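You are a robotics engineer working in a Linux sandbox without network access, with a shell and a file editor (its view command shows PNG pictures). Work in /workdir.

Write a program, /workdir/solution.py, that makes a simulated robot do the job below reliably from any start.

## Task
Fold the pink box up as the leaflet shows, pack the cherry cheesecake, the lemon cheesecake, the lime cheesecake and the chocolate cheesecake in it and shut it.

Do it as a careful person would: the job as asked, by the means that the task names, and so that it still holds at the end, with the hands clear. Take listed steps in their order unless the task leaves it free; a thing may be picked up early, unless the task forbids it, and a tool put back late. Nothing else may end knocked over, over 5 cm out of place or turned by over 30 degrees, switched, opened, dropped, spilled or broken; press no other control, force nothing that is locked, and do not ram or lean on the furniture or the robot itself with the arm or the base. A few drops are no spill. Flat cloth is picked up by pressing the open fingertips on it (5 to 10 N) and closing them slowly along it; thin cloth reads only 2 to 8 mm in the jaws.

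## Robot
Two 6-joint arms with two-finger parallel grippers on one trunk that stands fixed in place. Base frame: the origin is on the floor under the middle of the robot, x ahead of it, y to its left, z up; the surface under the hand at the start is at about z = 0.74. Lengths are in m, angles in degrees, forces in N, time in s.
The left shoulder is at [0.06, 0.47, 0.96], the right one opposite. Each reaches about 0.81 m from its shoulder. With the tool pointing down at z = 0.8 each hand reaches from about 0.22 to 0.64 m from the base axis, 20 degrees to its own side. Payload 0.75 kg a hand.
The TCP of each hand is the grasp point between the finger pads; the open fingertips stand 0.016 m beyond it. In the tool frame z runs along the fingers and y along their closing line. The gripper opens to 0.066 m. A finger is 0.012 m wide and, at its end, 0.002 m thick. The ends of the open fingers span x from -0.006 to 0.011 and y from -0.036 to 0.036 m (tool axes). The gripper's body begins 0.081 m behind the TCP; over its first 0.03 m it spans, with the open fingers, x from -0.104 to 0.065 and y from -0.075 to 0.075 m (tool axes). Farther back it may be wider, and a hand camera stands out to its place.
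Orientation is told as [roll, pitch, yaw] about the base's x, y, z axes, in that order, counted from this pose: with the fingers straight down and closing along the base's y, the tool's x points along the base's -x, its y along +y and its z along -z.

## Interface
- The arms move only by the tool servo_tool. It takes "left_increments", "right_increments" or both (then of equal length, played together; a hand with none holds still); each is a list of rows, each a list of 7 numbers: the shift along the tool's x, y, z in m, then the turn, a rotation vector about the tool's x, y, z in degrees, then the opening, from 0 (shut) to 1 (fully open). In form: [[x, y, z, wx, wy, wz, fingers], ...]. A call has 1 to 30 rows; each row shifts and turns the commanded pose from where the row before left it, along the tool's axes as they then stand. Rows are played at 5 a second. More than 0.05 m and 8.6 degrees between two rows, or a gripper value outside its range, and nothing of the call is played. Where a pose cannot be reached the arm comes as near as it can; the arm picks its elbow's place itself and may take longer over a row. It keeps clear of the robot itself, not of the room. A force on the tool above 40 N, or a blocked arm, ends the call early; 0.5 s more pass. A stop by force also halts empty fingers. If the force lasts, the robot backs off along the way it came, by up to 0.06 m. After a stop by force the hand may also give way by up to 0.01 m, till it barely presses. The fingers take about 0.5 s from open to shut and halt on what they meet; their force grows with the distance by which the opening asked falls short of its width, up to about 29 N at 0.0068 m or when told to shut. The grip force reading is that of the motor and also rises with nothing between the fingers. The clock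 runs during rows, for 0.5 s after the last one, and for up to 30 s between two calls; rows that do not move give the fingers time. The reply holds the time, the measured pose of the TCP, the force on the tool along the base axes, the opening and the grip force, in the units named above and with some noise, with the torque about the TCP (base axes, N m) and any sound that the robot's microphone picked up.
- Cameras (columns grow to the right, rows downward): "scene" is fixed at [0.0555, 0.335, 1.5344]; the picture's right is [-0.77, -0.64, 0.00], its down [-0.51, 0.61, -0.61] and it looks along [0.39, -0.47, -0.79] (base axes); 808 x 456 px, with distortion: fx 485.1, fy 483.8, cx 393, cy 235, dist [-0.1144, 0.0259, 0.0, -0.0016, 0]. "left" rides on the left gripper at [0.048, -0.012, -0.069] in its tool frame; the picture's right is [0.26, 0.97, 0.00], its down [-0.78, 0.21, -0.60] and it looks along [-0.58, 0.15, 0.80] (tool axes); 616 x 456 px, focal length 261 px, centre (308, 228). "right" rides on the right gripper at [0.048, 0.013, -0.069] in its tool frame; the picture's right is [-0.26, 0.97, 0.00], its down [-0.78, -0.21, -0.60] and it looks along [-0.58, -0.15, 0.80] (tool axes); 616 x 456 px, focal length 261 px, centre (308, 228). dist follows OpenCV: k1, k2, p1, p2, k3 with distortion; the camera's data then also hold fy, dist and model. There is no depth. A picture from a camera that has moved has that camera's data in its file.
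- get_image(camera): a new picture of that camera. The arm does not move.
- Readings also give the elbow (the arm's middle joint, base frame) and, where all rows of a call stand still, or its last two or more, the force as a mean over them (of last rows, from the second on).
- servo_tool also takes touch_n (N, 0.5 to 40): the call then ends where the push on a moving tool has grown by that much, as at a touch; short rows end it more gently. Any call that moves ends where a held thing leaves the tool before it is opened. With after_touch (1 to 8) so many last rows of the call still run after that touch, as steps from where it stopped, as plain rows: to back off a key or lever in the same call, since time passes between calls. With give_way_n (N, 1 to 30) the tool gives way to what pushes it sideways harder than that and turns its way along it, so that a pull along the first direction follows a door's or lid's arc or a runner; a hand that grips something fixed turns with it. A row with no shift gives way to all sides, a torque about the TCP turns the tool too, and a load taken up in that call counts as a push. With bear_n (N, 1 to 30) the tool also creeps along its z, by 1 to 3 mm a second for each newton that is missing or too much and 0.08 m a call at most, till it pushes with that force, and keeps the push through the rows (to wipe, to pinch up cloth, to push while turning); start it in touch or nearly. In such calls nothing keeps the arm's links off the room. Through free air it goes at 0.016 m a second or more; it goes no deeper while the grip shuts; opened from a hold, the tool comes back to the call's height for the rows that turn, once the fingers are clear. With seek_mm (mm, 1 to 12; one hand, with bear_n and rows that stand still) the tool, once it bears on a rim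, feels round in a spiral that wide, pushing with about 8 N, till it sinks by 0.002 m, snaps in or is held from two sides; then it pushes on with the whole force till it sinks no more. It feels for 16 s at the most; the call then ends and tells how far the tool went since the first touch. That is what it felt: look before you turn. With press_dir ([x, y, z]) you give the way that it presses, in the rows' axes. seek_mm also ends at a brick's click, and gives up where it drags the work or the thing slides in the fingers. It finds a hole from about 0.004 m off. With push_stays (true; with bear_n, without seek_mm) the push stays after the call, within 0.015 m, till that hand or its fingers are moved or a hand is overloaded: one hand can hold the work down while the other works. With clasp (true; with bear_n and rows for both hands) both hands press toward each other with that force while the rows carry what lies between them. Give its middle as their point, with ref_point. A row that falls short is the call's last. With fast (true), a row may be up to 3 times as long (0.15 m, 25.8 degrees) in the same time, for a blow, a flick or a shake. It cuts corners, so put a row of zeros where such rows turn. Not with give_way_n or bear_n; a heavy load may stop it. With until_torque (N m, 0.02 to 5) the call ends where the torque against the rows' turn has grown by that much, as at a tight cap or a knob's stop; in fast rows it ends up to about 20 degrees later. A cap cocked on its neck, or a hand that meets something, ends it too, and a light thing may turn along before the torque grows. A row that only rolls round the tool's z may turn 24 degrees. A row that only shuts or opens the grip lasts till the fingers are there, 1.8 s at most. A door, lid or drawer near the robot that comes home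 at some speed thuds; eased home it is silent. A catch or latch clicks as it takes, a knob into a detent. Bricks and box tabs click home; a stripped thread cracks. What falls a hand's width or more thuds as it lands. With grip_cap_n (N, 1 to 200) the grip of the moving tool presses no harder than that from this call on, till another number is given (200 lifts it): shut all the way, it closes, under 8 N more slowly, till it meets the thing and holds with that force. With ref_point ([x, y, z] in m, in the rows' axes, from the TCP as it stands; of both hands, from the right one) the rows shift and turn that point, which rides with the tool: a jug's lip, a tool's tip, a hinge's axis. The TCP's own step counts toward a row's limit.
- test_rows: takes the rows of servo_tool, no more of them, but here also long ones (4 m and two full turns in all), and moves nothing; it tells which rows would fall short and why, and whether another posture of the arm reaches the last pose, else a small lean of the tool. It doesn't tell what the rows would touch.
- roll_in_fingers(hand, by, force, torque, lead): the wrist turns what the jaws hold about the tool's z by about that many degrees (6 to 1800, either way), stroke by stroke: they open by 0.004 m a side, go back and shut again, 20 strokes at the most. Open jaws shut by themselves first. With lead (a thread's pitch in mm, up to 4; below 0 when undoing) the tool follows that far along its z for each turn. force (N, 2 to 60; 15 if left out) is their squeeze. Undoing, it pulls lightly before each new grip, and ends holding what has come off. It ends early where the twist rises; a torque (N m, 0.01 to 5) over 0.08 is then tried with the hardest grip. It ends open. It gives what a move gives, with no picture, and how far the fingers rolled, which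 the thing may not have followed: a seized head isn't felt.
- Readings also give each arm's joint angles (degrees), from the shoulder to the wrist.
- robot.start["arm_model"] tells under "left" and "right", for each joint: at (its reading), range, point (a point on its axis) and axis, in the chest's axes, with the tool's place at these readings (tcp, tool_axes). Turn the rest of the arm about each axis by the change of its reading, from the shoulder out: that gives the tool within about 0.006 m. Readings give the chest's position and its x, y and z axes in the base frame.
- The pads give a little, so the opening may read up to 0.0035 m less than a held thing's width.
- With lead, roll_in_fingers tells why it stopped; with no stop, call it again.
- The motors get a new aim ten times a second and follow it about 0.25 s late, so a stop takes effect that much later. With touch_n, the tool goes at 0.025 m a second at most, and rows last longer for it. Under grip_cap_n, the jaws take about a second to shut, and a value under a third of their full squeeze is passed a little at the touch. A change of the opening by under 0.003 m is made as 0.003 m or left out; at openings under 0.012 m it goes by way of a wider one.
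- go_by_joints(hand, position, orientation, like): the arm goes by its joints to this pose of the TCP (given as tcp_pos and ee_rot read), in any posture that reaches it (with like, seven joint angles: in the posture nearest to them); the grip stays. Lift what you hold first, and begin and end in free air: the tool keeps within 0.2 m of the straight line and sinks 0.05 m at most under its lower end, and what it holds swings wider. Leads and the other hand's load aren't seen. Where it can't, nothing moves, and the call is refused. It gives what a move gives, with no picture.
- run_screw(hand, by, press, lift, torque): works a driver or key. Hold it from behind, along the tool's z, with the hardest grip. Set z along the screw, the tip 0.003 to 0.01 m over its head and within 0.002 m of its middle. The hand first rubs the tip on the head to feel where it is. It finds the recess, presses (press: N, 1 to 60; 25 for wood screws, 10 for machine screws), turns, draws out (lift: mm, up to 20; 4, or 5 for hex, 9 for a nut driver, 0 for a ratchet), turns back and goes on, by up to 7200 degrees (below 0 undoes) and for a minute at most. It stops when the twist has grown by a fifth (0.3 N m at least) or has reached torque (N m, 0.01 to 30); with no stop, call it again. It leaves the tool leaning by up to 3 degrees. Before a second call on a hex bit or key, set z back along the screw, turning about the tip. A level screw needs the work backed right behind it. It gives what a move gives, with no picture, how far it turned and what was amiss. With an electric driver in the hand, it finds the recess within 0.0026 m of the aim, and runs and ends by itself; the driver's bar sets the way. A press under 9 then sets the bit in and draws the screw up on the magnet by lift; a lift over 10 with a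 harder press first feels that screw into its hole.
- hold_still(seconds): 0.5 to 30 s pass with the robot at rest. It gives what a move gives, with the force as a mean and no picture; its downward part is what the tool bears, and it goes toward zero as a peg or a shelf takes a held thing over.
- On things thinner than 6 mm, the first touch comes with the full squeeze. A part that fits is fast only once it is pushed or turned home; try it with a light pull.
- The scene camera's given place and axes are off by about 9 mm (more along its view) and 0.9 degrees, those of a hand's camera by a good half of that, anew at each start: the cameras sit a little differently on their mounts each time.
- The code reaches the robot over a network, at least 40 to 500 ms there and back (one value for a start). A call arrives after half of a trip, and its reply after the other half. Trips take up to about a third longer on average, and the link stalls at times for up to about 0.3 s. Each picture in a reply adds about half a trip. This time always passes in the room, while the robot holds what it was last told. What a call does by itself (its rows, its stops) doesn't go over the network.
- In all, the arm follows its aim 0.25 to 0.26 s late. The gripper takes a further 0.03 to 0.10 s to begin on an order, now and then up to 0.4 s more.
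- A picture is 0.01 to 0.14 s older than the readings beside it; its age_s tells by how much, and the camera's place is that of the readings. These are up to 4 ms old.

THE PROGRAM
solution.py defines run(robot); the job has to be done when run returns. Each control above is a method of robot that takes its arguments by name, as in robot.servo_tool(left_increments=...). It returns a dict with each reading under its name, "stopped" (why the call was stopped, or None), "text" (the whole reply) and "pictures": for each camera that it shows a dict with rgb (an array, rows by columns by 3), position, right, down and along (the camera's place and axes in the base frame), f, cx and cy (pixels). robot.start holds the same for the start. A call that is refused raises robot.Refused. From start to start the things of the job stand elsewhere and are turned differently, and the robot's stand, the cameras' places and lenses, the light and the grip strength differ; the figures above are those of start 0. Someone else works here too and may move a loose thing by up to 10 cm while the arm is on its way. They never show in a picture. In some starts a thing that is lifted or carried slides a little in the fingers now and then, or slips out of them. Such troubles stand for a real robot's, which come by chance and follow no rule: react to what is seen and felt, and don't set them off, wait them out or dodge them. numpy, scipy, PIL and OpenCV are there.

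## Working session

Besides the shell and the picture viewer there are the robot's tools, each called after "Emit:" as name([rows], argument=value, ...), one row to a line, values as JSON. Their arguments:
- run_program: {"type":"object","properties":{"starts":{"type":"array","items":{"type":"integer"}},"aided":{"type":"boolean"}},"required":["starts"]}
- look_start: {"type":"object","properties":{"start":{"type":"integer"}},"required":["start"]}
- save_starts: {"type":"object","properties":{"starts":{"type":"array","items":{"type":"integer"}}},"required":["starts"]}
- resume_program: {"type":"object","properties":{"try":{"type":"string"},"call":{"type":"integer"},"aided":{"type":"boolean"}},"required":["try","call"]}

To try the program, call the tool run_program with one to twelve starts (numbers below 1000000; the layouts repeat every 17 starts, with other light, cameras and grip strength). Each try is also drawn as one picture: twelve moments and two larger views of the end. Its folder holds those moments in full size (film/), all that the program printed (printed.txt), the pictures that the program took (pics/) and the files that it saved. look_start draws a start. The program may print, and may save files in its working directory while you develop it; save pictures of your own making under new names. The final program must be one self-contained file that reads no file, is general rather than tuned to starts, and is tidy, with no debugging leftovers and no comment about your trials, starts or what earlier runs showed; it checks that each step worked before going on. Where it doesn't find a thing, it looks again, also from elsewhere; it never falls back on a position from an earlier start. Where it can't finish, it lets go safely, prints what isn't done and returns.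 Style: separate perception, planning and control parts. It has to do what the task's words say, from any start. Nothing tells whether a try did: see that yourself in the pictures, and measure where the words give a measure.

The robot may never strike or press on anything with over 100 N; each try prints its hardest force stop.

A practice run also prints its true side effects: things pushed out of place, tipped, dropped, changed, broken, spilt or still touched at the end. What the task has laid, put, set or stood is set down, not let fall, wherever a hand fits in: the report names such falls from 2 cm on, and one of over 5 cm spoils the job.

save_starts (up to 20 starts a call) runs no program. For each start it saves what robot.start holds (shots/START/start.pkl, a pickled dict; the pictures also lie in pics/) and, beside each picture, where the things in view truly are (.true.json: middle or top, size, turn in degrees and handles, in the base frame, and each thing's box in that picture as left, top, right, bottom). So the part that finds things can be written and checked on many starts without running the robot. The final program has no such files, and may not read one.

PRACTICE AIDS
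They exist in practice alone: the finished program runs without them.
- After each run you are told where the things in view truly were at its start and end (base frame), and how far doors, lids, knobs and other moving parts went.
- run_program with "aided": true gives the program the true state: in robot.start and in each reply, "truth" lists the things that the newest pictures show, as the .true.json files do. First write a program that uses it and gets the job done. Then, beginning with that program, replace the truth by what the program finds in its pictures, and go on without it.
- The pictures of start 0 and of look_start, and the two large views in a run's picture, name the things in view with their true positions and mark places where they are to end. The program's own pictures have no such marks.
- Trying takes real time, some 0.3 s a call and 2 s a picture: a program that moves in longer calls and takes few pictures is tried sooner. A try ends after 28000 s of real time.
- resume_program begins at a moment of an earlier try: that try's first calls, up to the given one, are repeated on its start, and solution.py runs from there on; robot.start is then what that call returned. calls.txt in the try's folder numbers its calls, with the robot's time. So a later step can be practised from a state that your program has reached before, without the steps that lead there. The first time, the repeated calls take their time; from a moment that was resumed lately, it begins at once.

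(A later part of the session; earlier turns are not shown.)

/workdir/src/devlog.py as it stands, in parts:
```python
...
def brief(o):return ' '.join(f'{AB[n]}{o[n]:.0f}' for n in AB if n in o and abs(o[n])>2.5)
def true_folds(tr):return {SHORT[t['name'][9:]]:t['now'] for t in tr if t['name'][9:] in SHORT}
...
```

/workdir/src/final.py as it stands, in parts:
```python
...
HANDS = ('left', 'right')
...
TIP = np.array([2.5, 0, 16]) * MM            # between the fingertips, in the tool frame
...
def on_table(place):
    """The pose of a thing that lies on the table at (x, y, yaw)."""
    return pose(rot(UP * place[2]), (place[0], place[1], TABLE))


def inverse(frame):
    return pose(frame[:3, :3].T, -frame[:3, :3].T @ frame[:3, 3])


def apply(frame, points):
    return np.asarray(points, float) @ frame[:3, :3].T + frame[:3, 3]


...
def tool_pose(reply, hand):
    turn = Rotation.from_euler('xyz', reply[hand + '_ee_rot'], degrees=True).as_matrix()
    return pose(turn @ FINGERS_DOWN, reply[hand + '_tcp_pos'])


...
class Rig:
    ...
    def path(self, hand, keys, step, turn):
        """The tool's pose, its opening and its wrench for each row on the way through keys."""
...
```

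```bash
cd /workdir; for s in 310 318 312 319; do echo "=== $s"; awk '/STEP raise the front/{f=1} f' runs/073_start$s/out.txt | grep -vE "pinch|stand|lift_edge|bend_panel" | awk '/STEP roll/{g=1} g||/see|STEP/' | grep -v "m .*travel" | cut -c1-175 | head -${N:-48}; done
```

```text
=== 310
 463 c167 STEP raise the front wall 17:01:06 cpu 43
 494 c180   see raise_front.crease_up.inspect r ok 183/205 s0.000 c2611 0.5s E[382 -205 184] sR83 sL82 bR90 bL89 fR89 fL87 I5 | T[386 -206 184]
 500 c183   see slide_by_side.aim.glance r ok 140/159 s0.000 c4819 0.3s E[382 -205 184] sR82 sL82 bR90 bL88 fR89 fL87 I5 | T[386 -206 184]
 513 c190   see bring_box.slide_by_side.inspect r ok 207/249 s0.000 c3398 0.3s E[366 -191 183] sR83 sL82 bR90 bL88 fR88 fL86 I6 | T[370 -191 184]
 543 c203   see raise_front.crease_up.inspect r ok 184/207 s0.000 c2617 0.4s E[367 -211 184] sR83 sL82 bR90 bL88 fR89 fL87 I24 | T[372 -209 185] OFF I20 T7
 551 c205   see pin.aim.glance r ok 114/133 s0.000 c9544 0.2s E[367 -210 184] sR83 sL81 bR91 bL90 fR89 fL87 I25 | T[372 -209 185] OFF T7 I20
 560 c210   see raise_front.aim.glance l ok 65/88 s0.000 c4163 0.3s E[367 -210 184] sR83 sL81 bR91 bL90 fR88 fL87 I27 | T[372 -209 185] OFF I20 T7
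 577 c215   see raise_front.inspect l ok 184/216 s0.001 c1836 1.1s E[368 -210 184] sR83 sL81 bR91 bL90 fR89 fL88 F39 I28 | T[372 -209 185] OFF T10 I20
 577 c215 STEP roll the inner wall over the ears 17:04:04 cpu 52
 583 c217   see roll_front.aim.glance l ok 67/79 s0.000 c1591 0.3s E[368 -211 184] sR83 sL82 bR91 bL90 fR89 fL88 F39 I29 | T[372 -209 185] OFF I20 T10
 586 c218     m roll_front.approach l tip [31 -162 54] err [1 0 0] F [3 -5 2] w50.2 sq0
 592 c219     m roll_front l tip [30 -66 48] err [-0 1 3] F [2 -5 6] w56.2 sq2
 592 c220       probe sR82 sL80 bR90 bL89 fR89 F85 T27 I54
 596 c221     m roll_front l tip [31 -121 69] err [1 -1 -1] F [-3 5 -3] w55.9 sq0
 596 c222       probe sR82 sL80 bR90 bL89 fR88 F58 T15 I32
 600 c223     m roll_front l tip [29 -78 42] err [-1 -1 1] F [2 -5 6] w53.2 sq2
 600 c224       probe sR82 sL80 bR90 bL89 fR88 F75 T28 I72
 603 c225   ! roll_front.play stopped in row 9 (left hand): the held thing left the tool; the commanded pose is now the measured one
 604 c226   ! play.resume.anchor stopped (left hand): the held thing left the tool; the commanded pose is now the measured one
 606 c228     m roll_front l tip [30 -71 24] err [-0 -2 0] F [-4 8 2] w21.7 sq27
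 606 c229       probe sR88 sL88 bR90 bL89 fR90 F90 T27 I130
 610 c230     m roll_front.release r tip [16 4 89] err [1 -1 -0] F [1 -0 -3] w50.2 sq0
 610 c231       probe sR89 sL89 bR90 bL89 fR90 F90 T24 I130 B-3
 610 c231   station ['lock'] [361 -119 184] 11 0.1s
 613 c232   ! roll_front.draw_in.play stopped in row 4 (left hand): the held thing left the tool; the commanded pose is now the measured one
 619 c235   ! roll_front.draw_in.play stopped in row 10 (left hand): the held thing left the tool; the commanded pose is now the measured one
 621 c237     m roll_front.draw_in l tip [30 -166 24] err [-0 -1 2] F [-2 4 -3] w14.4 sq3
 621 c238       probe sR89 sL89 bR90 bL89 fR90 F90 T44 I124
 623 c239     m roll_front.lock l tip [29 -75 23] err [-1 1 3] F [4 -9 3] w8.4 sq25
 623 c240       probe sR89 sL89 bR90 bL89 fR90 F90 T59 I120
 636 c243     m roll_front.lock.press_ridge r tip [-40 -86 67] err [0 -1 1] F [4 3 3] w0.0 sq25
 636 c244       probe sR89 sL89 bR90 bL89 fR90 F90 T60 I120
 639 c245     m roll_front.lock.press_ridge l tip [28 -74 23] err [-2 2 6] F [0 -3 14] w8.0 sq24
 639 c245     m roll_front.lock.press_ridge r tip [-39 -86 59] err [1 -2 1] F [3 2 16] w0.0 sq24
 639 c246       probe sR89 sL89 bR90 bL89 fR90 F90 T61 I118
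 641 c247     m roll_front.lock.press_ridge l tip [28 -74 23] err [-2 2 6] F [0 -2 13] w8.0 sq24
 641 c247     m roll_front.lock.press_ridge r tip [-40 -86 58] err [1 -2 1] F [-1 -1 23] w0.0 sq25
 641 c248       probe sR89 sL89 bR90 bL89 fR90 F90 T62 I118
 644 c249   ! lock.press_ridge.play heard: click, click
 644 c249     m roll_front.lock.press_ridge l tip [29 -74 16] err [-1 1 -1] F [1 -1 6] w10.6 sq2
 644 c249     m roll_front.lock.press_ridge r tip [-39 -85 57] err [1 -1 -0] F [1 -0 23] w0.0 sq25
 644 c250       probe sR89 sL89 bR90 bL89 fR90 F90 T81 I100
 648 c251     m roll_front.lock.press_ridge r tip [-40 -10 113] err [0 -1 -1] F [-5 -2 -4] w0.0 sq25
 648 c252       probe sR89 sL89 bR90 bL89 fR90 F90 T80 I100
 651 c253     m roll_front.lock l tip [30 -76 76] err [0 -0 -1] F [1 -1 -3] w28.1 sq0
 651 c254       probe sR89 sL89 bR90 bL89 fR90 F90 T79 I100
 664 c258   see roll_front.check_front.inspect l ok 237/241 s0.000 c1758 0.6s E[363 -119 184] sR90 sL90 bR90 bL90 fR90 fL90 F90 T77 I102 | T[367 -117 185]
 668 c260   see press_front.aim.glance l ok 182/187 s0.000 c3862 0.4s E[364 -120 184] sR89 sL90 bR90 bL90 fR90 fL90 F90 T77 I102 | T[367 -117 185]
=== 318
 515 c178 STEP raise the front wall 17:02:53 cpu 51
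 544 c190   see raise_front.crease_up.inspect r ok 168/186 s0.000 c2765 0.5s E[363 -195 176] sR82 sL84 bR89 bL89 fR89 fL85 I3 | T[363 -194 176]
 569 c201   see raise_front.crease_up.inspect r ok 163/176 s0.000 c2761 0.5s E[361 -207 176] sR82 sL84 bR89 bL89 fR88 fL85 I5 | T[361 -206 176] OFF T5 I0
 575 c204   see slide_by_side.aim.glance r ok 127/160 s0.000 c4759 0.3s E[362 -206 176] sR82 sL84 bR89 bL89 fR88 fL85 I5 | T[361 -206 176] OFF T5 I0
 586 c210   see bring_box.slide_by_side.inspect r ok 214/244 s0.000 c3424 0.3s E[365 -182 182] sR82 sL84 bR89 bL89 fR88 fL84 I6 | T[365 -180 182]
 617 c224   see raise_front.crease_up.inspect r ok 178/195 s0.000 c2730 0.4s E[365 -203 183] sR82 sL84 bR89 bL89 fR88 fL84 I21 | T[365 -200 183] OFF I4 T17
 624 c226   see pin.aim.glance r ok 97/116 s0.000 c8992 0.3s E[365 -202 183] sR82 sL83 bR87 bL89 fR88 fL84 I22 | T[365 -200 183] OFF T17 I4
 632 c230   see raise_front.aim.glance l ok 63/71 s0.000 c4188 0.2s E[365 -201 183] sR82 sL83 bR87 bL89 fR88 fL84 I22 | T[365 -200 183] OFF I4 T17
 648 c235   see raise_front.inspect l ok 183/204 s0.000 c2163 1.4s E[365 -203 183] sR82 sL83 bR87 bL89 fR88 fL87 F40 I22 | T[365 -200 183] OFF I4 T20
 648 c235 STEP roll the inner wall over the ears 17:06:15 cpu 61
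 654 c237   see roll_front.aim.glance l ok 84/95 s0.000 c1559 0.2s E[365 -203 183] sR82 sL83 bR87 bL89 fR88 fL87 F40 I23 | T[365 -200 183] OFF I4 T20
 657 c238     m roll_front.approach l tip [28 -162 54] err [-2 0 -0] F [2 -4 2] w50.0 sq0
 664 c239     m roll_front l tip [31 -64 48] err [1 3 3] F [2 -4 6] w56.4 sq2
 664 c240       probe sR82 sL82 bR89 bL89 fR97 F90 T53 I16
 667 c241     m roll_front l tip [29 -121 68] err [-1 -1 -2] F [-3 5 -3] w55.9 sq0
 667 c242       probe sR82 sL82 bR89 bL89 fR88 F62 T31 I7
 671 c243     m roll_front l tip [32 -74 46] err [2 3 5] F [2 -4 8] w53.6 sq2
 671 c244       probe sR82 sL82 bR89 bL89 fR94 F88 T55 I16
 674 c245   ! roll_front.play stopped in row 8 (left hand): the held thing left the tool; the commanded pose is now the measured one
 677 c248     m roll_front l tip [30 -72 26] err [0 -3 3] F [4 -15 15] w22.3 sq8
 677 c249       probe sR90 sL90 bR89 bL89 fR90 F90 T98 I53
 680 c250     m roll_front.release r tip [14 7 87] err [-1 2 -3] F [2 1 -3] w50.0 sq0
 680 c251       probe sR90 sL90 bR89 bL89 fR90 F90 T98 I53
 680 c251   station ['lock'] [361 -119 183] 11 0.1s
 684 c252     m roll_front.draw_in l tip [30 -154 29] err [-0 3 7] F [-2 6 0] w16.7 sq15
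 684 c253       probe sR90 sL90 bR89 bL89 fR90 F89 T98 I61
 687 c254     m roll_front.lock l tip [29 -71 30] err [-1 5 10] F [4 -6 9] w16.0 sq33
 687 c255       probe sR90 sL90 bR89 bL89 fR90 F89 T97 I62
 689 c256     m roll_front.lock.lever_inner_wall l tip [30 -64 15] err [0 2 3] F [4 -9 5] w29.1 sq2
 689 c257       probe sR90 sL90 bR89 bL89 fR90 F89 T96 I56
 694 c258     m roll_front.lock.lever_inner_wall l tip [29 -75 17] err [-1 1 2] F [-3 7 -2] w11.6 sq33
 694 c259       probe sR89 sL89 bR89 bL89 fR90 F90 T70 I105
 706 c262     m roll_front.lock.press_ridge r tip [-41 -84 64] err [-1 1 -2] F [4 3 2] w0.0 sq26
 706 c263       probe sR89 sL89 bR89 bL147 fR90 F90 T72 I108
 708 c264   ! lock.press_ridge.play heard: click, click
 708 c264     m roll_front.lock.press_ridge l tip [29 -77 16] err [-1 -1 -1] F [1 -7 7] w8.8 sq10
 708 c264     m roll_front.lock.press_ridge r tip [-41 -85 59] err [-1 -1 1] F [4 2 19] w0.0 sq26
 708 c265       probe sR89 sL89 bR89 bL149 fR90 F90 T80 I100
 712 c266     m roll_front.lock.press_ridge r tip [-41 -9 110] err [-0 1 -4] F [-4 -3 -2] w0.0 sq26
 712 c267       probe sR89 sL89 bR89 bL90 fR90 F90 T80 I100
 715 c268     m roll_front.lock l tip [32 -74 77] err [2 1 0] F [-0 -0 -3] w27.9 sq0
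 715 c269       probe sR89 sL89 bR89 bL90 fR90 F90 T80 I99
 728 c273   see roll_front.check_front.inspect l ok 260/265 s0.000 c1871 0.6s E[364 -124 183] sR90 sL90 bR90 bL90 fR90 fL90 F90 T77 I102 | T[365 -119 183]
 732 c275   see press_front.aim.glance l ok 187/194 s0.004 c4434 0.3s E[364 -124 183] sR90 sL90 bR90 bL90 fR90 fL90 F89 T77 I102 | T[365 -119 183]
 734 c276     m roll_front.press_front.approach l tip [3 -73 57] err [3 -0 -4] F [-0 1 2] w66.0 sq0
 735 c277     m roll_front.press_front.approach l tip [0 -73 60] err [0 0 -1] F [-5 10 -1] w66.0 sq0
 736 c278     m roll_front.press_front.approach l tip [-1 -72 65] err [-1 1 4] F [2 -3 -2] w66.0 sq0
 738 c279     m roll_front.press_front.approach l tip [0 -75 57] err [0 -2 -4] F [4 -7 1] w66.0 sq0
=== 312
 534 c191 STEP raise the front wall 17:03:11 cpu 49
 565 c205   see raise_front.crease_up.inspect r ok 182/189 s0.000 c2605 0.5s E[366 -218 183] sR81 sL83 bR90 bL89 fR89 fL84 I5 | T[363 -221 183]
 574 c208   see slide_by_side.aim.glance r ok 160/201 s0.000 c4644 0.3s E[366 -219 183] sR81 sL83 bR90 bL88 fR89 fL84 I5 | T[363 -221 183]
 587 c215   see bring_box.slide_by_side.inspect r ok 209/247 s0.000 c3239 0.3s E[335 -217 183] sR82 sL83 bR89 bL88 fR88 fL83 I5 | T[332 -219 183]
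 617 c229   see raise_front.crease_up.inspect r ok 178/187 s0.000 c2682 0.5s E[336 -231 184] sR82 sL83 bR90 bL88 fR89 fL84 I23 | T[334 -233 184] OFF I11 T12
 627 c232   see slide_by_side.aim.glance r ok 147/193 s0.000 c4596 0.3s E[337 -231 184] sR81 sL83 bR90 bL89 fR88 fL84 I24 | T[334 -233 184] OFF T12 I11
 640 c239   see bring_box.slide_by_side.inspect r ok 199/247 s0.000 c3338 0.3s E[334 -217 183] sR82 sL83 bR90 bL89 fR88 fL83 I24 | T[331 -219 183]
 647 c241   see pin.aim.glance r ok 155/169 s0.001 c8114 0.3s E[332 -219 183] sR82 sL82 bR90 bL89 fR88 fL83 I24 | T[331 -219 183] OFF T12 I11
 655 c245   see raise_front.aim.glance l ok 73/90 s0.000 c4220 0.3s E[334 -219 183] sR82 sL82 bR90 bL89 fR88 fL84 I23 | T[332 -219 183] OFF I11 T12
 674 c252   see raise_front.inspect l ok 197/234 s0.000 c1710 1.1s E[332 -217 183] sR82 sL82 bR90 bL89 fR89 fL87 F39 I23 | T[332 -219 183] OFF I11 T14
 674 c252 STEP roll the inner wall over the ears 17:06:38 cpu 68
 680 c254   see roll_front.aim.glance l ok 99/151 s0.000 c1560 0.3s E[332 -217 183] sR82 sL82 bR90 bL89 fR89 fL87 F39 I24 | T[332 -219 183] OFF I11 T14
 682 c255     m roll_front.approach l tip [30 -163 54] err [-0 -1 0] F [3 -5 3] w50.2 sq0
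 689 c256     m roll_front l tip [30 -66 47] err [-0 0 2] F [1 -4 6] w56.4 sq1
 689 c257       probe sR81 sL80 bR90 bL89 fR91 F86 T47 I27
 692 c258     m roll_front l tip [31 -121 69] err [1 -1 -1] F [-2 5 -3] w55.8 sq0
 692 c259       probe sR81 sL81 bR90 bL89 fR88 F59 T27 I14
 696 c260     m roll_front l tip [29 -76 45] err [-1 1 4] F [2 -4 7] w53.5 sq2
 696 c261       probe sR81 sL81 bR90 bL89 fR88 F83 T51 I27
 699 c262   ! roll_front.play stopped in row 8 (left hand): the held thing left the tool; the commanded pose is now the measured one
 703 c265     m roll_front l tip [29 -71 21] err [-1 -2 -2] F [3 -9 9] w22.4 sq8
 703 c266       probe sR87 sL87 bR90 bL89 fR90 F88 T66 I94
 706 c267     m roll_front.release r tip [14 7 88] err [-0 -0 -1] F [0 -1 -3] w49.8 sq0
 706 c268       probe sR88 sL88 bR90 bL89 fR90 F88 T66 I94
 706 c268   station ['lock'] [326 -117 183] 28 0.1s
 708 c269   ! roll_front.draw_in.play stopped in row 2 (left hand): the held thing left the tool; the commanded pose is now the measured one
 713 c272   ! roll_front.draw_in.play stopped in row 7 (left hand): the held thing left the tool; the commanded pose is now the measured one
 718 c275     m roll_front.draw_in l tip [29 -174 21] err [-1 -1 -1] F [-2 4 -3] w12.9 sq3
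 718 c276       probe sR88 sL88 bR90 bL89 fR90 F90 T62 I112
 720 c277     m roll_front.lock l tip [28 -77 19] err [-2 -1 -1] F [3 -6 1] w8.3 sq21
 720 c278       probe sR88 sL88 bR90 bL89 fR90 F90 T64 I116
 731 c281     m roll_front.lock.press_ridge r tip [-37 -86 65] err [4 -1 -1] F [3 3 3] w0.0 sq25
 731 c282       probe sR88 sL88 bR90 bL89 fR90 F90 T64 I116
 734 c283     m roll_front.lock.press_ridge l tip [27 -76 16] err [-3 0 -1] F [-1 -0 13] w8.3 sq20
 734 c283     m roll_front.lock.press_ridge r tip [-36 -87 60] err [5 -3 2] F [4 2 19] w0.0 sq26
 734 c284       probe sR88 sL88 bR90 bL89 fR90 F90 T66 I114
 736 c285     m roll_front.lock.press_ridge l tip [27 -75 16] err [-3 1 -1] F [-1 1 9] w8.3 sq21
 736 c285     m roll_front.lock.press_ridge r tip [-36 -87 59] err [4 -3 2] F [2 1 26] w0.0 sq25
 736 c286       probe sR88 sL88 bR90 bL89 fR90 F90 T68 I112
 739 c287   ! lock.press_ridge.play heard: click, click
 739 c287     m roll_front.lock.press_ridge l tip [28 -76 12] err [-2 -0 -5] F [1 -2 3] w9.9 sq1
 739 c287     m roll_front.lock.press_ridge r tip [-36 -87 58] err [4 -2 1] F [2 0 26] w0.0 sq26
 739 c288       probe sR89 sL89 bR90 bL89 fR90 F90 T85 I96
 743 c289     m roll_front.lock.press_ridge r tip [-39 -10 110] err [1 -0 -4] F [-4 -1 -4] w0.0 sq25
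 743 c290       probe sR89 sL89 bR90 bL89 fR90 F90 T83 I97
 746 c291     m roll_front.lock l tip [29 -75 76] err [-1 0 -1] F [-0 -0 -2] w28.4 sq0
 746 c292       probe sR89 sL89 bR90 bL89 fR90 F90 T82 I97
 758 c296   see roll_front.check_front.inspect l ok 222/223 s0.000 c1604 0.6s E[329 -117 183] sR90 sL90 bR90 bL90 fR90 fL90 F90 T77 I102 | T[329 -119 183] OFF T82 I97
=== 319
 495 c181 STEP raise the front wall 17:02:29 cpu 50
 523 c193   see raise_front.crease_up.inspect r ok 173/188 s0.000 c2555 0.4s E[363 -201 177] sR82 sL82 bR90 bL88 fR89 fL86 I4 | T[362 -200 177]
 550 c206   see raise_front.crease_up.inspect r ok 181/189 s0.000 c2555 0.4s E[363 -214 178] sR82 sL82 bR90 bL88 fR88 fL86 I11 | T[362 -213 178] OFF T6 I5
 555 c209   see slide_by_side.aim.glance r ok 117/156 s0.001 c4649 0.2s E[363 -213 178] sR81 sL82 bR90 bL89 fR88 fL86 I12 | T[362 -213 178] OFF T6 I5
 566 c215   see bring_box.slide_by_side.inspect r ok 203/243 s0.000 c3218 0.3s E[364 -182 182] sR82 sL82 bR90 bL89 fR88 fL85 I12 | T[363 -181 182]
 594 c227   see raise_front.crease_up.inspect r ok 176/198 s0.000 c2422 0.4s E[364 -200 183] sR81 sL82 bR90 bL89 fR89 fL86 I25 | T[363 -200 183] OFF I21 T6
 601 c229   see pin.aim.glance r ok 141/148 s0.000 c8469 0.3s E[365 -201 184] sR81 sL81 bR90 bL88 fR88 fL86 I25 | T[363 -200 183] OFF T6 I21
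 611 c235   see raise_front.aim.glance l ok 75/97 s0.000 c4274 0.2s E[364 -200 184] sR81 sL81 bR90 bL88 fR88 fL85 I27 | T[363 -200 183] OFF I21 T6
 626 c240   see raise_front.inspect l ok 206/232 s0.000 c2216 1.4s E[365 -200 184] sR82 sL82 bR89 bL88 fR88 fL87 F39 I26 | T[363 -200 183] OFF I21 T7
 626 c240 STEP roll the inner wall over the ears 17:05:46 cpu 61
 633 c242   see roll_front.aim.glance l BAD 106/175 s0.088 c1470 0.5s E[365 -200 184] sR82 sL82 bR89 bL88 fR88 fL87 F39 I26 | T[363 -200 183] OFF I21 T7
 633 c242 SETBACK roll the inner wall over the ears : the box is not as it was last seen @ roll_front:2394 aim:2043 glance:2036
 633 c242 PRINT roll the inner wall over the ears: the box is not as it was last seen
 636 c243     m recover.let_go l tip [29 -237 114] err [-1 1 1] F [-3 5 -2] w65.9 sq0
 639 c244     m recover.let_go.release r tip [15 7 90] err [0 0 0] F [2 -1 -3] w49.7 sq0
 650 c247   see recover.inspect r ok 203/240 s0.000 c3436 0.3s E[364 -200 183] sR82 sL82 bR89 bL88 fR88 fL86 F38 I26 | T[363 -201 183] OFF I21
 657 c249   see pin.aim.glance r ok 140/150 s0.000 c8472 0.3s E[365 -201 183] sR82 sL81 bR89 bL88 fR88 fL86 F38 I26 | T[363 -201 183] OFF T7 I21
 660 c250     m roll_front.pin.approach r tip [15 5 13] err [0 0 -0] F [-2 0 2] w49.7 sq0
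 662 c251     m roll_front.pin r tip [16 6 5] err [1 0 -0] F [0 -0 20] w49.7 sq0
 662 c252       probe sR81 sL80 bR90 bL88 fR88 fL86 F38 T7 I21
 666 c254   see roll_front.aim.glance l BAD 92/165 s0.063 c1509 0.5s E[365 -201 183] sR82 sL81 bR89 bL88 fR88 fL86 F38 I26 | T[363 -201 183] OFF I21 T7
 666 c254 SETBACK roll the inner wall over the ears : the box is not as it was last seen @ roll_front:2394 aim:2043 glance:2036
 666 c254 PRINT roll the inner wall over the ears: the box is not as it was last seen
 666 c254 EXIT
 666 c254 END 17:06:47 cpu 65
```

```bash
cd /workdir; python3 - <<'E'
import cv2,numpy as np
def crop(r,n,box,z=3):
    im=cv2.imread(f'runs/{r}/pics/{n}.png');x0,y0,x1,y1=box
    o=cv2.resize(im[y0:y1,x0:x1],None,fx=z,fy=z,interpolation=cv2.INTER_CUBIC);o=np.clip(o*1.5,0,255).astype(np.uint8);cv2.putText(o,r+' '+n,(5,18),0,.6,(255,255,255),2);return o
a=[crop('072_start310','294_right',(220,150,460,310)),crop('072_start310','314_right',(220,150,460,310))]
b=[crop('072_start318','289_right',(190,110,430,270)),crop('072_start318','273_left',(170,0,470,200),2.4)]
cv2.imwrite('tmp/m1.png',np.vstack([np.hstack(a),np.hstack(b)]))
E
sed -n 222,275p runs/072_start310/calls.txt | tr '\n' ';'; echo; sed -n 236,262p runs/072_start318/calls.txt | tr '\n' ';'; echo; grep -c . runs/072_start310/calls.txt; for r in 06[0-9] 07[0-3]; do for d in runs/${r}_*; do [ -f $d/printed.txt ] && { n=$(cat $d/printed.txt $d/out.txt 2>/dev/null| grep -v PRINT | grep -c "did not click"); echo -n "$(basename $d | sed s/start//):$n "; }; done; done
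```

```text
222 587.7 s servo_tool;223 594.6 s servo_tool;224 597.3 s servo_tool;225 601.0 s servo_tool;226 603.6 s servo_tool;227 604.7 s go_by_joints;228 605.8 s go_by_joints;229 606.8 s servo_tool;230 609.9 s servo_tool;231 613.5 s servo_tool;232 615.5 s servo_tool;233 622.7 s servo_tool;234 624.9 s servo_tool;235 627.4 s servo_tool;236 629.9 s servo_tool;237 631.9 s servo_tool;238 634.8 s servo_tool;239 636.8 s servo_tool;240 638.9 s servo_tool;241 641.1 s servo_tool;242 643.2 s servo_tool;243 645.4 s servo_tool;244 647.5 s servo_tool;245 649.6 s servo_tool;246 653.4 s servo_tool;247 656.1 s servo_tool;248 659.1 s servo_tool;249 662.6 s servo_tool;250 666.8 s servo_tool;251 667.1 s get_image;252 675.7 s servo_tool;253 676.0 s get_image;254 678.4 s servo_tool;255 680.8 s servo_tool;256 684.5 s servo_tool;257 684.8 s get_image;258 687.0 s servo_tool;259 693.9 s servo_tool;260 696.5 s servo_tool;261 700.3 s servo_tool;262 703.1 s servo_tool;263 706.2 s servo_tool;264 708.7 s servo_tool;265 710.8 s servo_tool;266 713.6 s servo_tool;267 716.7 s servo_tool;268 720.3 s servo_tool;269 727.3 s servo_tool;270 727.6 s get_image;271 741.4 s servo_tool;272 741.7 s get_image;273 744.0 s servo_tool;274 746.3 s servo_tool;275 750.0 s servo_tool;
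236 640.5 s get_image;237 642.6 s servo_tool;238 649.4 s servo_tool;239 652.0 s servo_tool;240 655.7 s servo_tool;241 659.0 s servo_tool;242 662.0 s servo_tool;243 665.1 s servo_tool;244 667.1 s servo_tool;245 669.9 s servo_tool;246 672.6 s servo_tool;247 676.1 s servo_tool;248 682.6 s servo_tool;249 682.8 s get_image;250 694.8 s servo_tool;251 695.1 s get_image;252 698.3 s servo_tool;253 699.9 s servo_tool;254 706.9 s servo_tool;255 707.2 s get_image;256 715.1 s servo_tool;257 715.4 s get_image;258 717.7 s servo_tool;259 719.9 s servo_tool;260 723.5 s servo_tool;261 723.7 s get_image;262 727.3 s servo_tool;
442
060_18:0 060_20:0 060_23:0 060_24:0 060_26:0 060_28:0 060_30:0 060_31:0 061_18:0 061_24:0 061_31:0 062_19:0 062_22:0 062_27:0 062_29:0 062_32:0 062_34:0 062_37:0 062_40:0 063_101:0 063_103:0 063_106:0 063_109:0 063_110:0 063_111:0 063_113:0 063_114:1 063_115:0 063_116:0 064_111:0 066_111:0 066_114:0 066_35:0 066_36:0 066_38:0 066_41:0 066_42:0 066_44:0 067_117:0 067_120:0 067_121:0 067_122:0 067_124:0 067_127:0 067_128:0 067_129:0 067_131:0 067_133:0 071_128:0 071_200:0 071_205:0 071_206:0 071_217:0 071_220:0 071_233:0 071_243:0 072_306:0 072_310:7 072_312:1 072_313:0 072_315:0 072_316:0 072_317:0 072_318:5 072_319:0 072_322:0 073_310:0 073_312:0 073_318:0 073_319:0 
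```

View /workdir/tmp/m1.png

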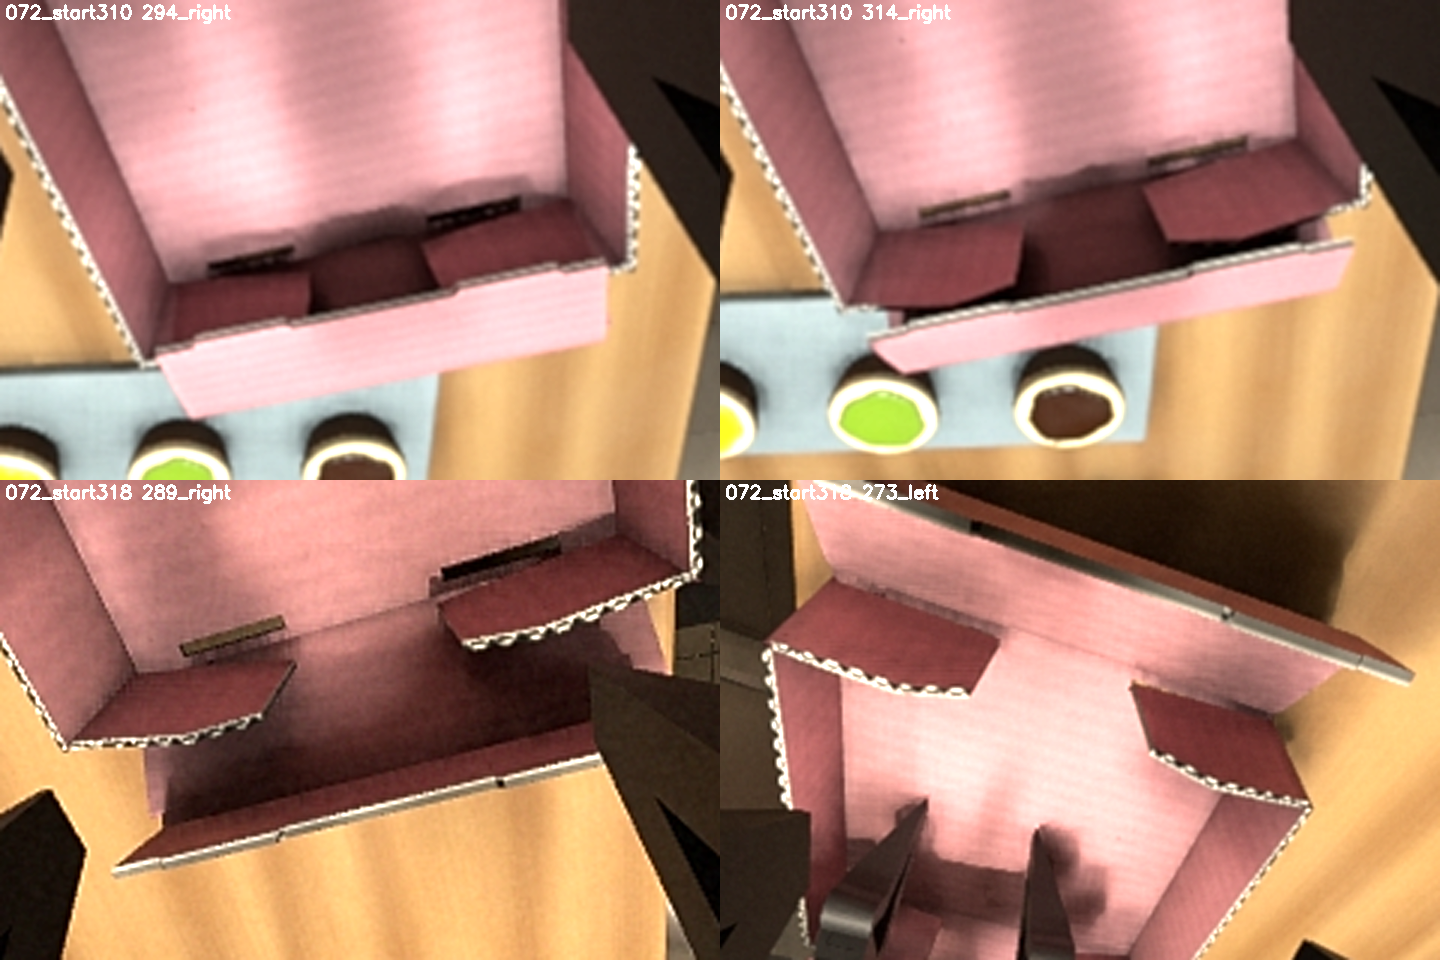

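```bash
cd /workdir; cat > solution.py <<'E'
import sys;sys.path.insert(0,'/workdir/src')
import devlog,numpy as np
from final import *
def run(robot):
    st=robot.start
    r=robot.get_image(camera='scene');tr=list(r['truth'])
    for c in('left','right'):tr+=robot.get_image(camera=c)['truth']
    print(devlog.brief(devlog.true_folds(tr)))
    b=[t for t in tr if t['name']=='pink box']
    if b:
        b=b[0];B=on_table((b['centre'][0],b['centre'][1],np.radians(b['yaw'])));print(b['centre'],b['yaw'])
        for h in HANDS:
            T=inverse(B)@tool_pose(st,h);print(h,(apply(T,TIP)*1e3).round(),T[:3,2].round(2),st[h+'_grip_width'],st[h+'_force'])
E
```

```text
(no output)
```

Emit:
resume_program(try="072_start318", call=238, aided=true)

```text
start 318: the program ran to its end; ended at 651 s after 3 calls; force stops 0; side effects: cake box is still touched; cake box front is still touched; cake box inner is still touched; picture: runs/074_start318/film.png
truly, at the start (base frame, m): pink box middle [0.522, -0.201, 0.741], turned 168.0 degrees; cherry cheesecake middle [0.381, 0.143, 0.762], turned -97.0 degrees; pink box inside top [0.521, -0.203, 0.743], turned 168.0 degrees; lemon cheesecake middle [0.46, 0.134, 0.762], turned -47.0 degrees; lime cheesecake middle [0.54, 0.125, 0.762], turned 3.0 degrees; chocolate cheesecake middle [0.619, 0.116, 0.762], turned 53.0 degrees; cake board middle [0.5, 0.13, 0.745], turned -97.0 degrees; pink box right side middle [0.418, -0.18, 0.741], turned to -0.0 degrees (shut 90.0, open 0.0); pink box right back ear middle [0.397, -0.281, 0.741], turned to 0.0 degrees (shut 90.0, open 0.0); pink box right front ear middle [0.439, -0.077, 0.741], turned to -0.0 degrees (shut 90.0, open 0.0); pink box front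 wall middle [0.543, -0.1, 0.741], turned to -0.0 degrees (shut 90.0, open 0.0); pink box back wall middle [0.501, -0.303, 0.741], turned to -0.0 degrees (shut 90.0, open 0.0); pink box right lid wing middle [0.387, -0.383, 0.741], turned to 0.0 degrees (shut 90.0, open 0.0); pink box wall top middle [0.548, -0.072, 0.741], turned to -0.0 degrees (shut 90.0, open 0.0); pink box inner wall middle [0.554, -0.045, 0.741], turned to 0.0 degrees (shut 90.0, open 0.0); pink box lid middle [0.481, -0.399, 0.741], turned to 0.0 degrees (shut 90.0, open 0.0)
truly, at the end (base frame, m): pink box middle [0.365, -0.179, 0.741], turned -178.0 degrees; cherry cheesecake middle [0.381, 0.143, 0.762], turned -97.0 degrees; pink box inside top [0.365, -0.181, 0.743], turned -178.0 degrees; lemon cheesecake middle [0.46, 0.134, 0.762], turned -47.0 degrees; chocolate cheesecake middle [0.619, 0.116, 0.762], turned 53.0 degrees; pink box wall top middle [0.361, -0.095, 0.794], turned to 14.3 degrees (shut 90.0, open 0.0); pink box inner wall middle [0.362, -0.119, 0.802], turned to 69.7 degrees (shut 90.0, open 0.0); pink box right front ear middle [0.306, -0.105, 0.77], turned to 88.2 degrees (shut 90.0, open 0.0); pink box front wall middle [0.361, -0.097, 0.766], turned to 82.8 degrees (shut 90.0, open 0.0); pink box right side middle [0.28, -0.183, 0.766], turned to 81.9 degrees (shut 90.0, open 0.0); pink box right back ear middle [0.31, -0.257, 0.77], turned to 90.0 degrees (shut 90.0, open 0.0); pink box back wall middle [0.369, -0.283, 0.741], turned to 0.1 degrees (shut 90.0, open 0.0); pink box left back ear middle [0.428, -0.253, 0.772], turned to 89.4 degrees (shut 90.0, open 0.0); pink box left side middle [0.452, -0.176, 0.765], turned to 75.9 degrees (shut 90.0, open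 0.0); pink box lid middle [0.372, -0.381, 0.742], turned to -0.1 degrees (shut 90.0, open 0.0); pink box right lid wing middle [0.277, -0.388, 0.742], turned to 0.2 degrees (shut 90.0, open 0.0)
truly, parts that move: pink box right side turns from 90 (shut) to 0 (open) degrees: -0 at the start, -0 to 137 on the way, 81.9 at the end; pink box right back ear turns from 90 (shut) to 0 (open) degrees: 0 at the start, -5.1 to 154.6 on the way, 90 at the end; pink box right front ear turns from 90 (shut) to 0 (open) degrees: -0 at the start, -5.1 to 150.4 on the way, 88.2 at the end; pink box front wall turns from 90 (shut) to 0 (open) degrees: -0 at the start, -0.5 to 82.8 on the way, 82.8 at the end; pink box back wall turns from 90 (shut) to 0 (open) degrees: -0 at the start, -1.2 to 0.2 on the way, 0.1 at the end; pink box right lid wing turns from 90 (shut) to 0 (open) degrees: 0 at the start, 0 to 0.2 on the way, 0.2 at the end; pink box wall top turns from 90 (shut) to 0 (open) degrees: -0 at the start, -0.4 to 14.7 on the way, 14.3 at the end; pink box inner wall turns from 90 (shut) to 0 (open) degrees: 0 at the start, 0 to 69.7 on the way, 69.7 at the end
sR82 sL76 bR90 bL89 fR88 fL88 F83 T14 I70
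[0.365, -0.179, 0.741] -178.0
left [ 36. -64.  41.] [-0.01  0.7  -0.72] 0.0563 [-1.2, 3.1, 5.6]
right [15.  7.  6.] [ 0.01 -0.33 -0.95] 0.0498 [-1.1, 0.0, 22.0]
```

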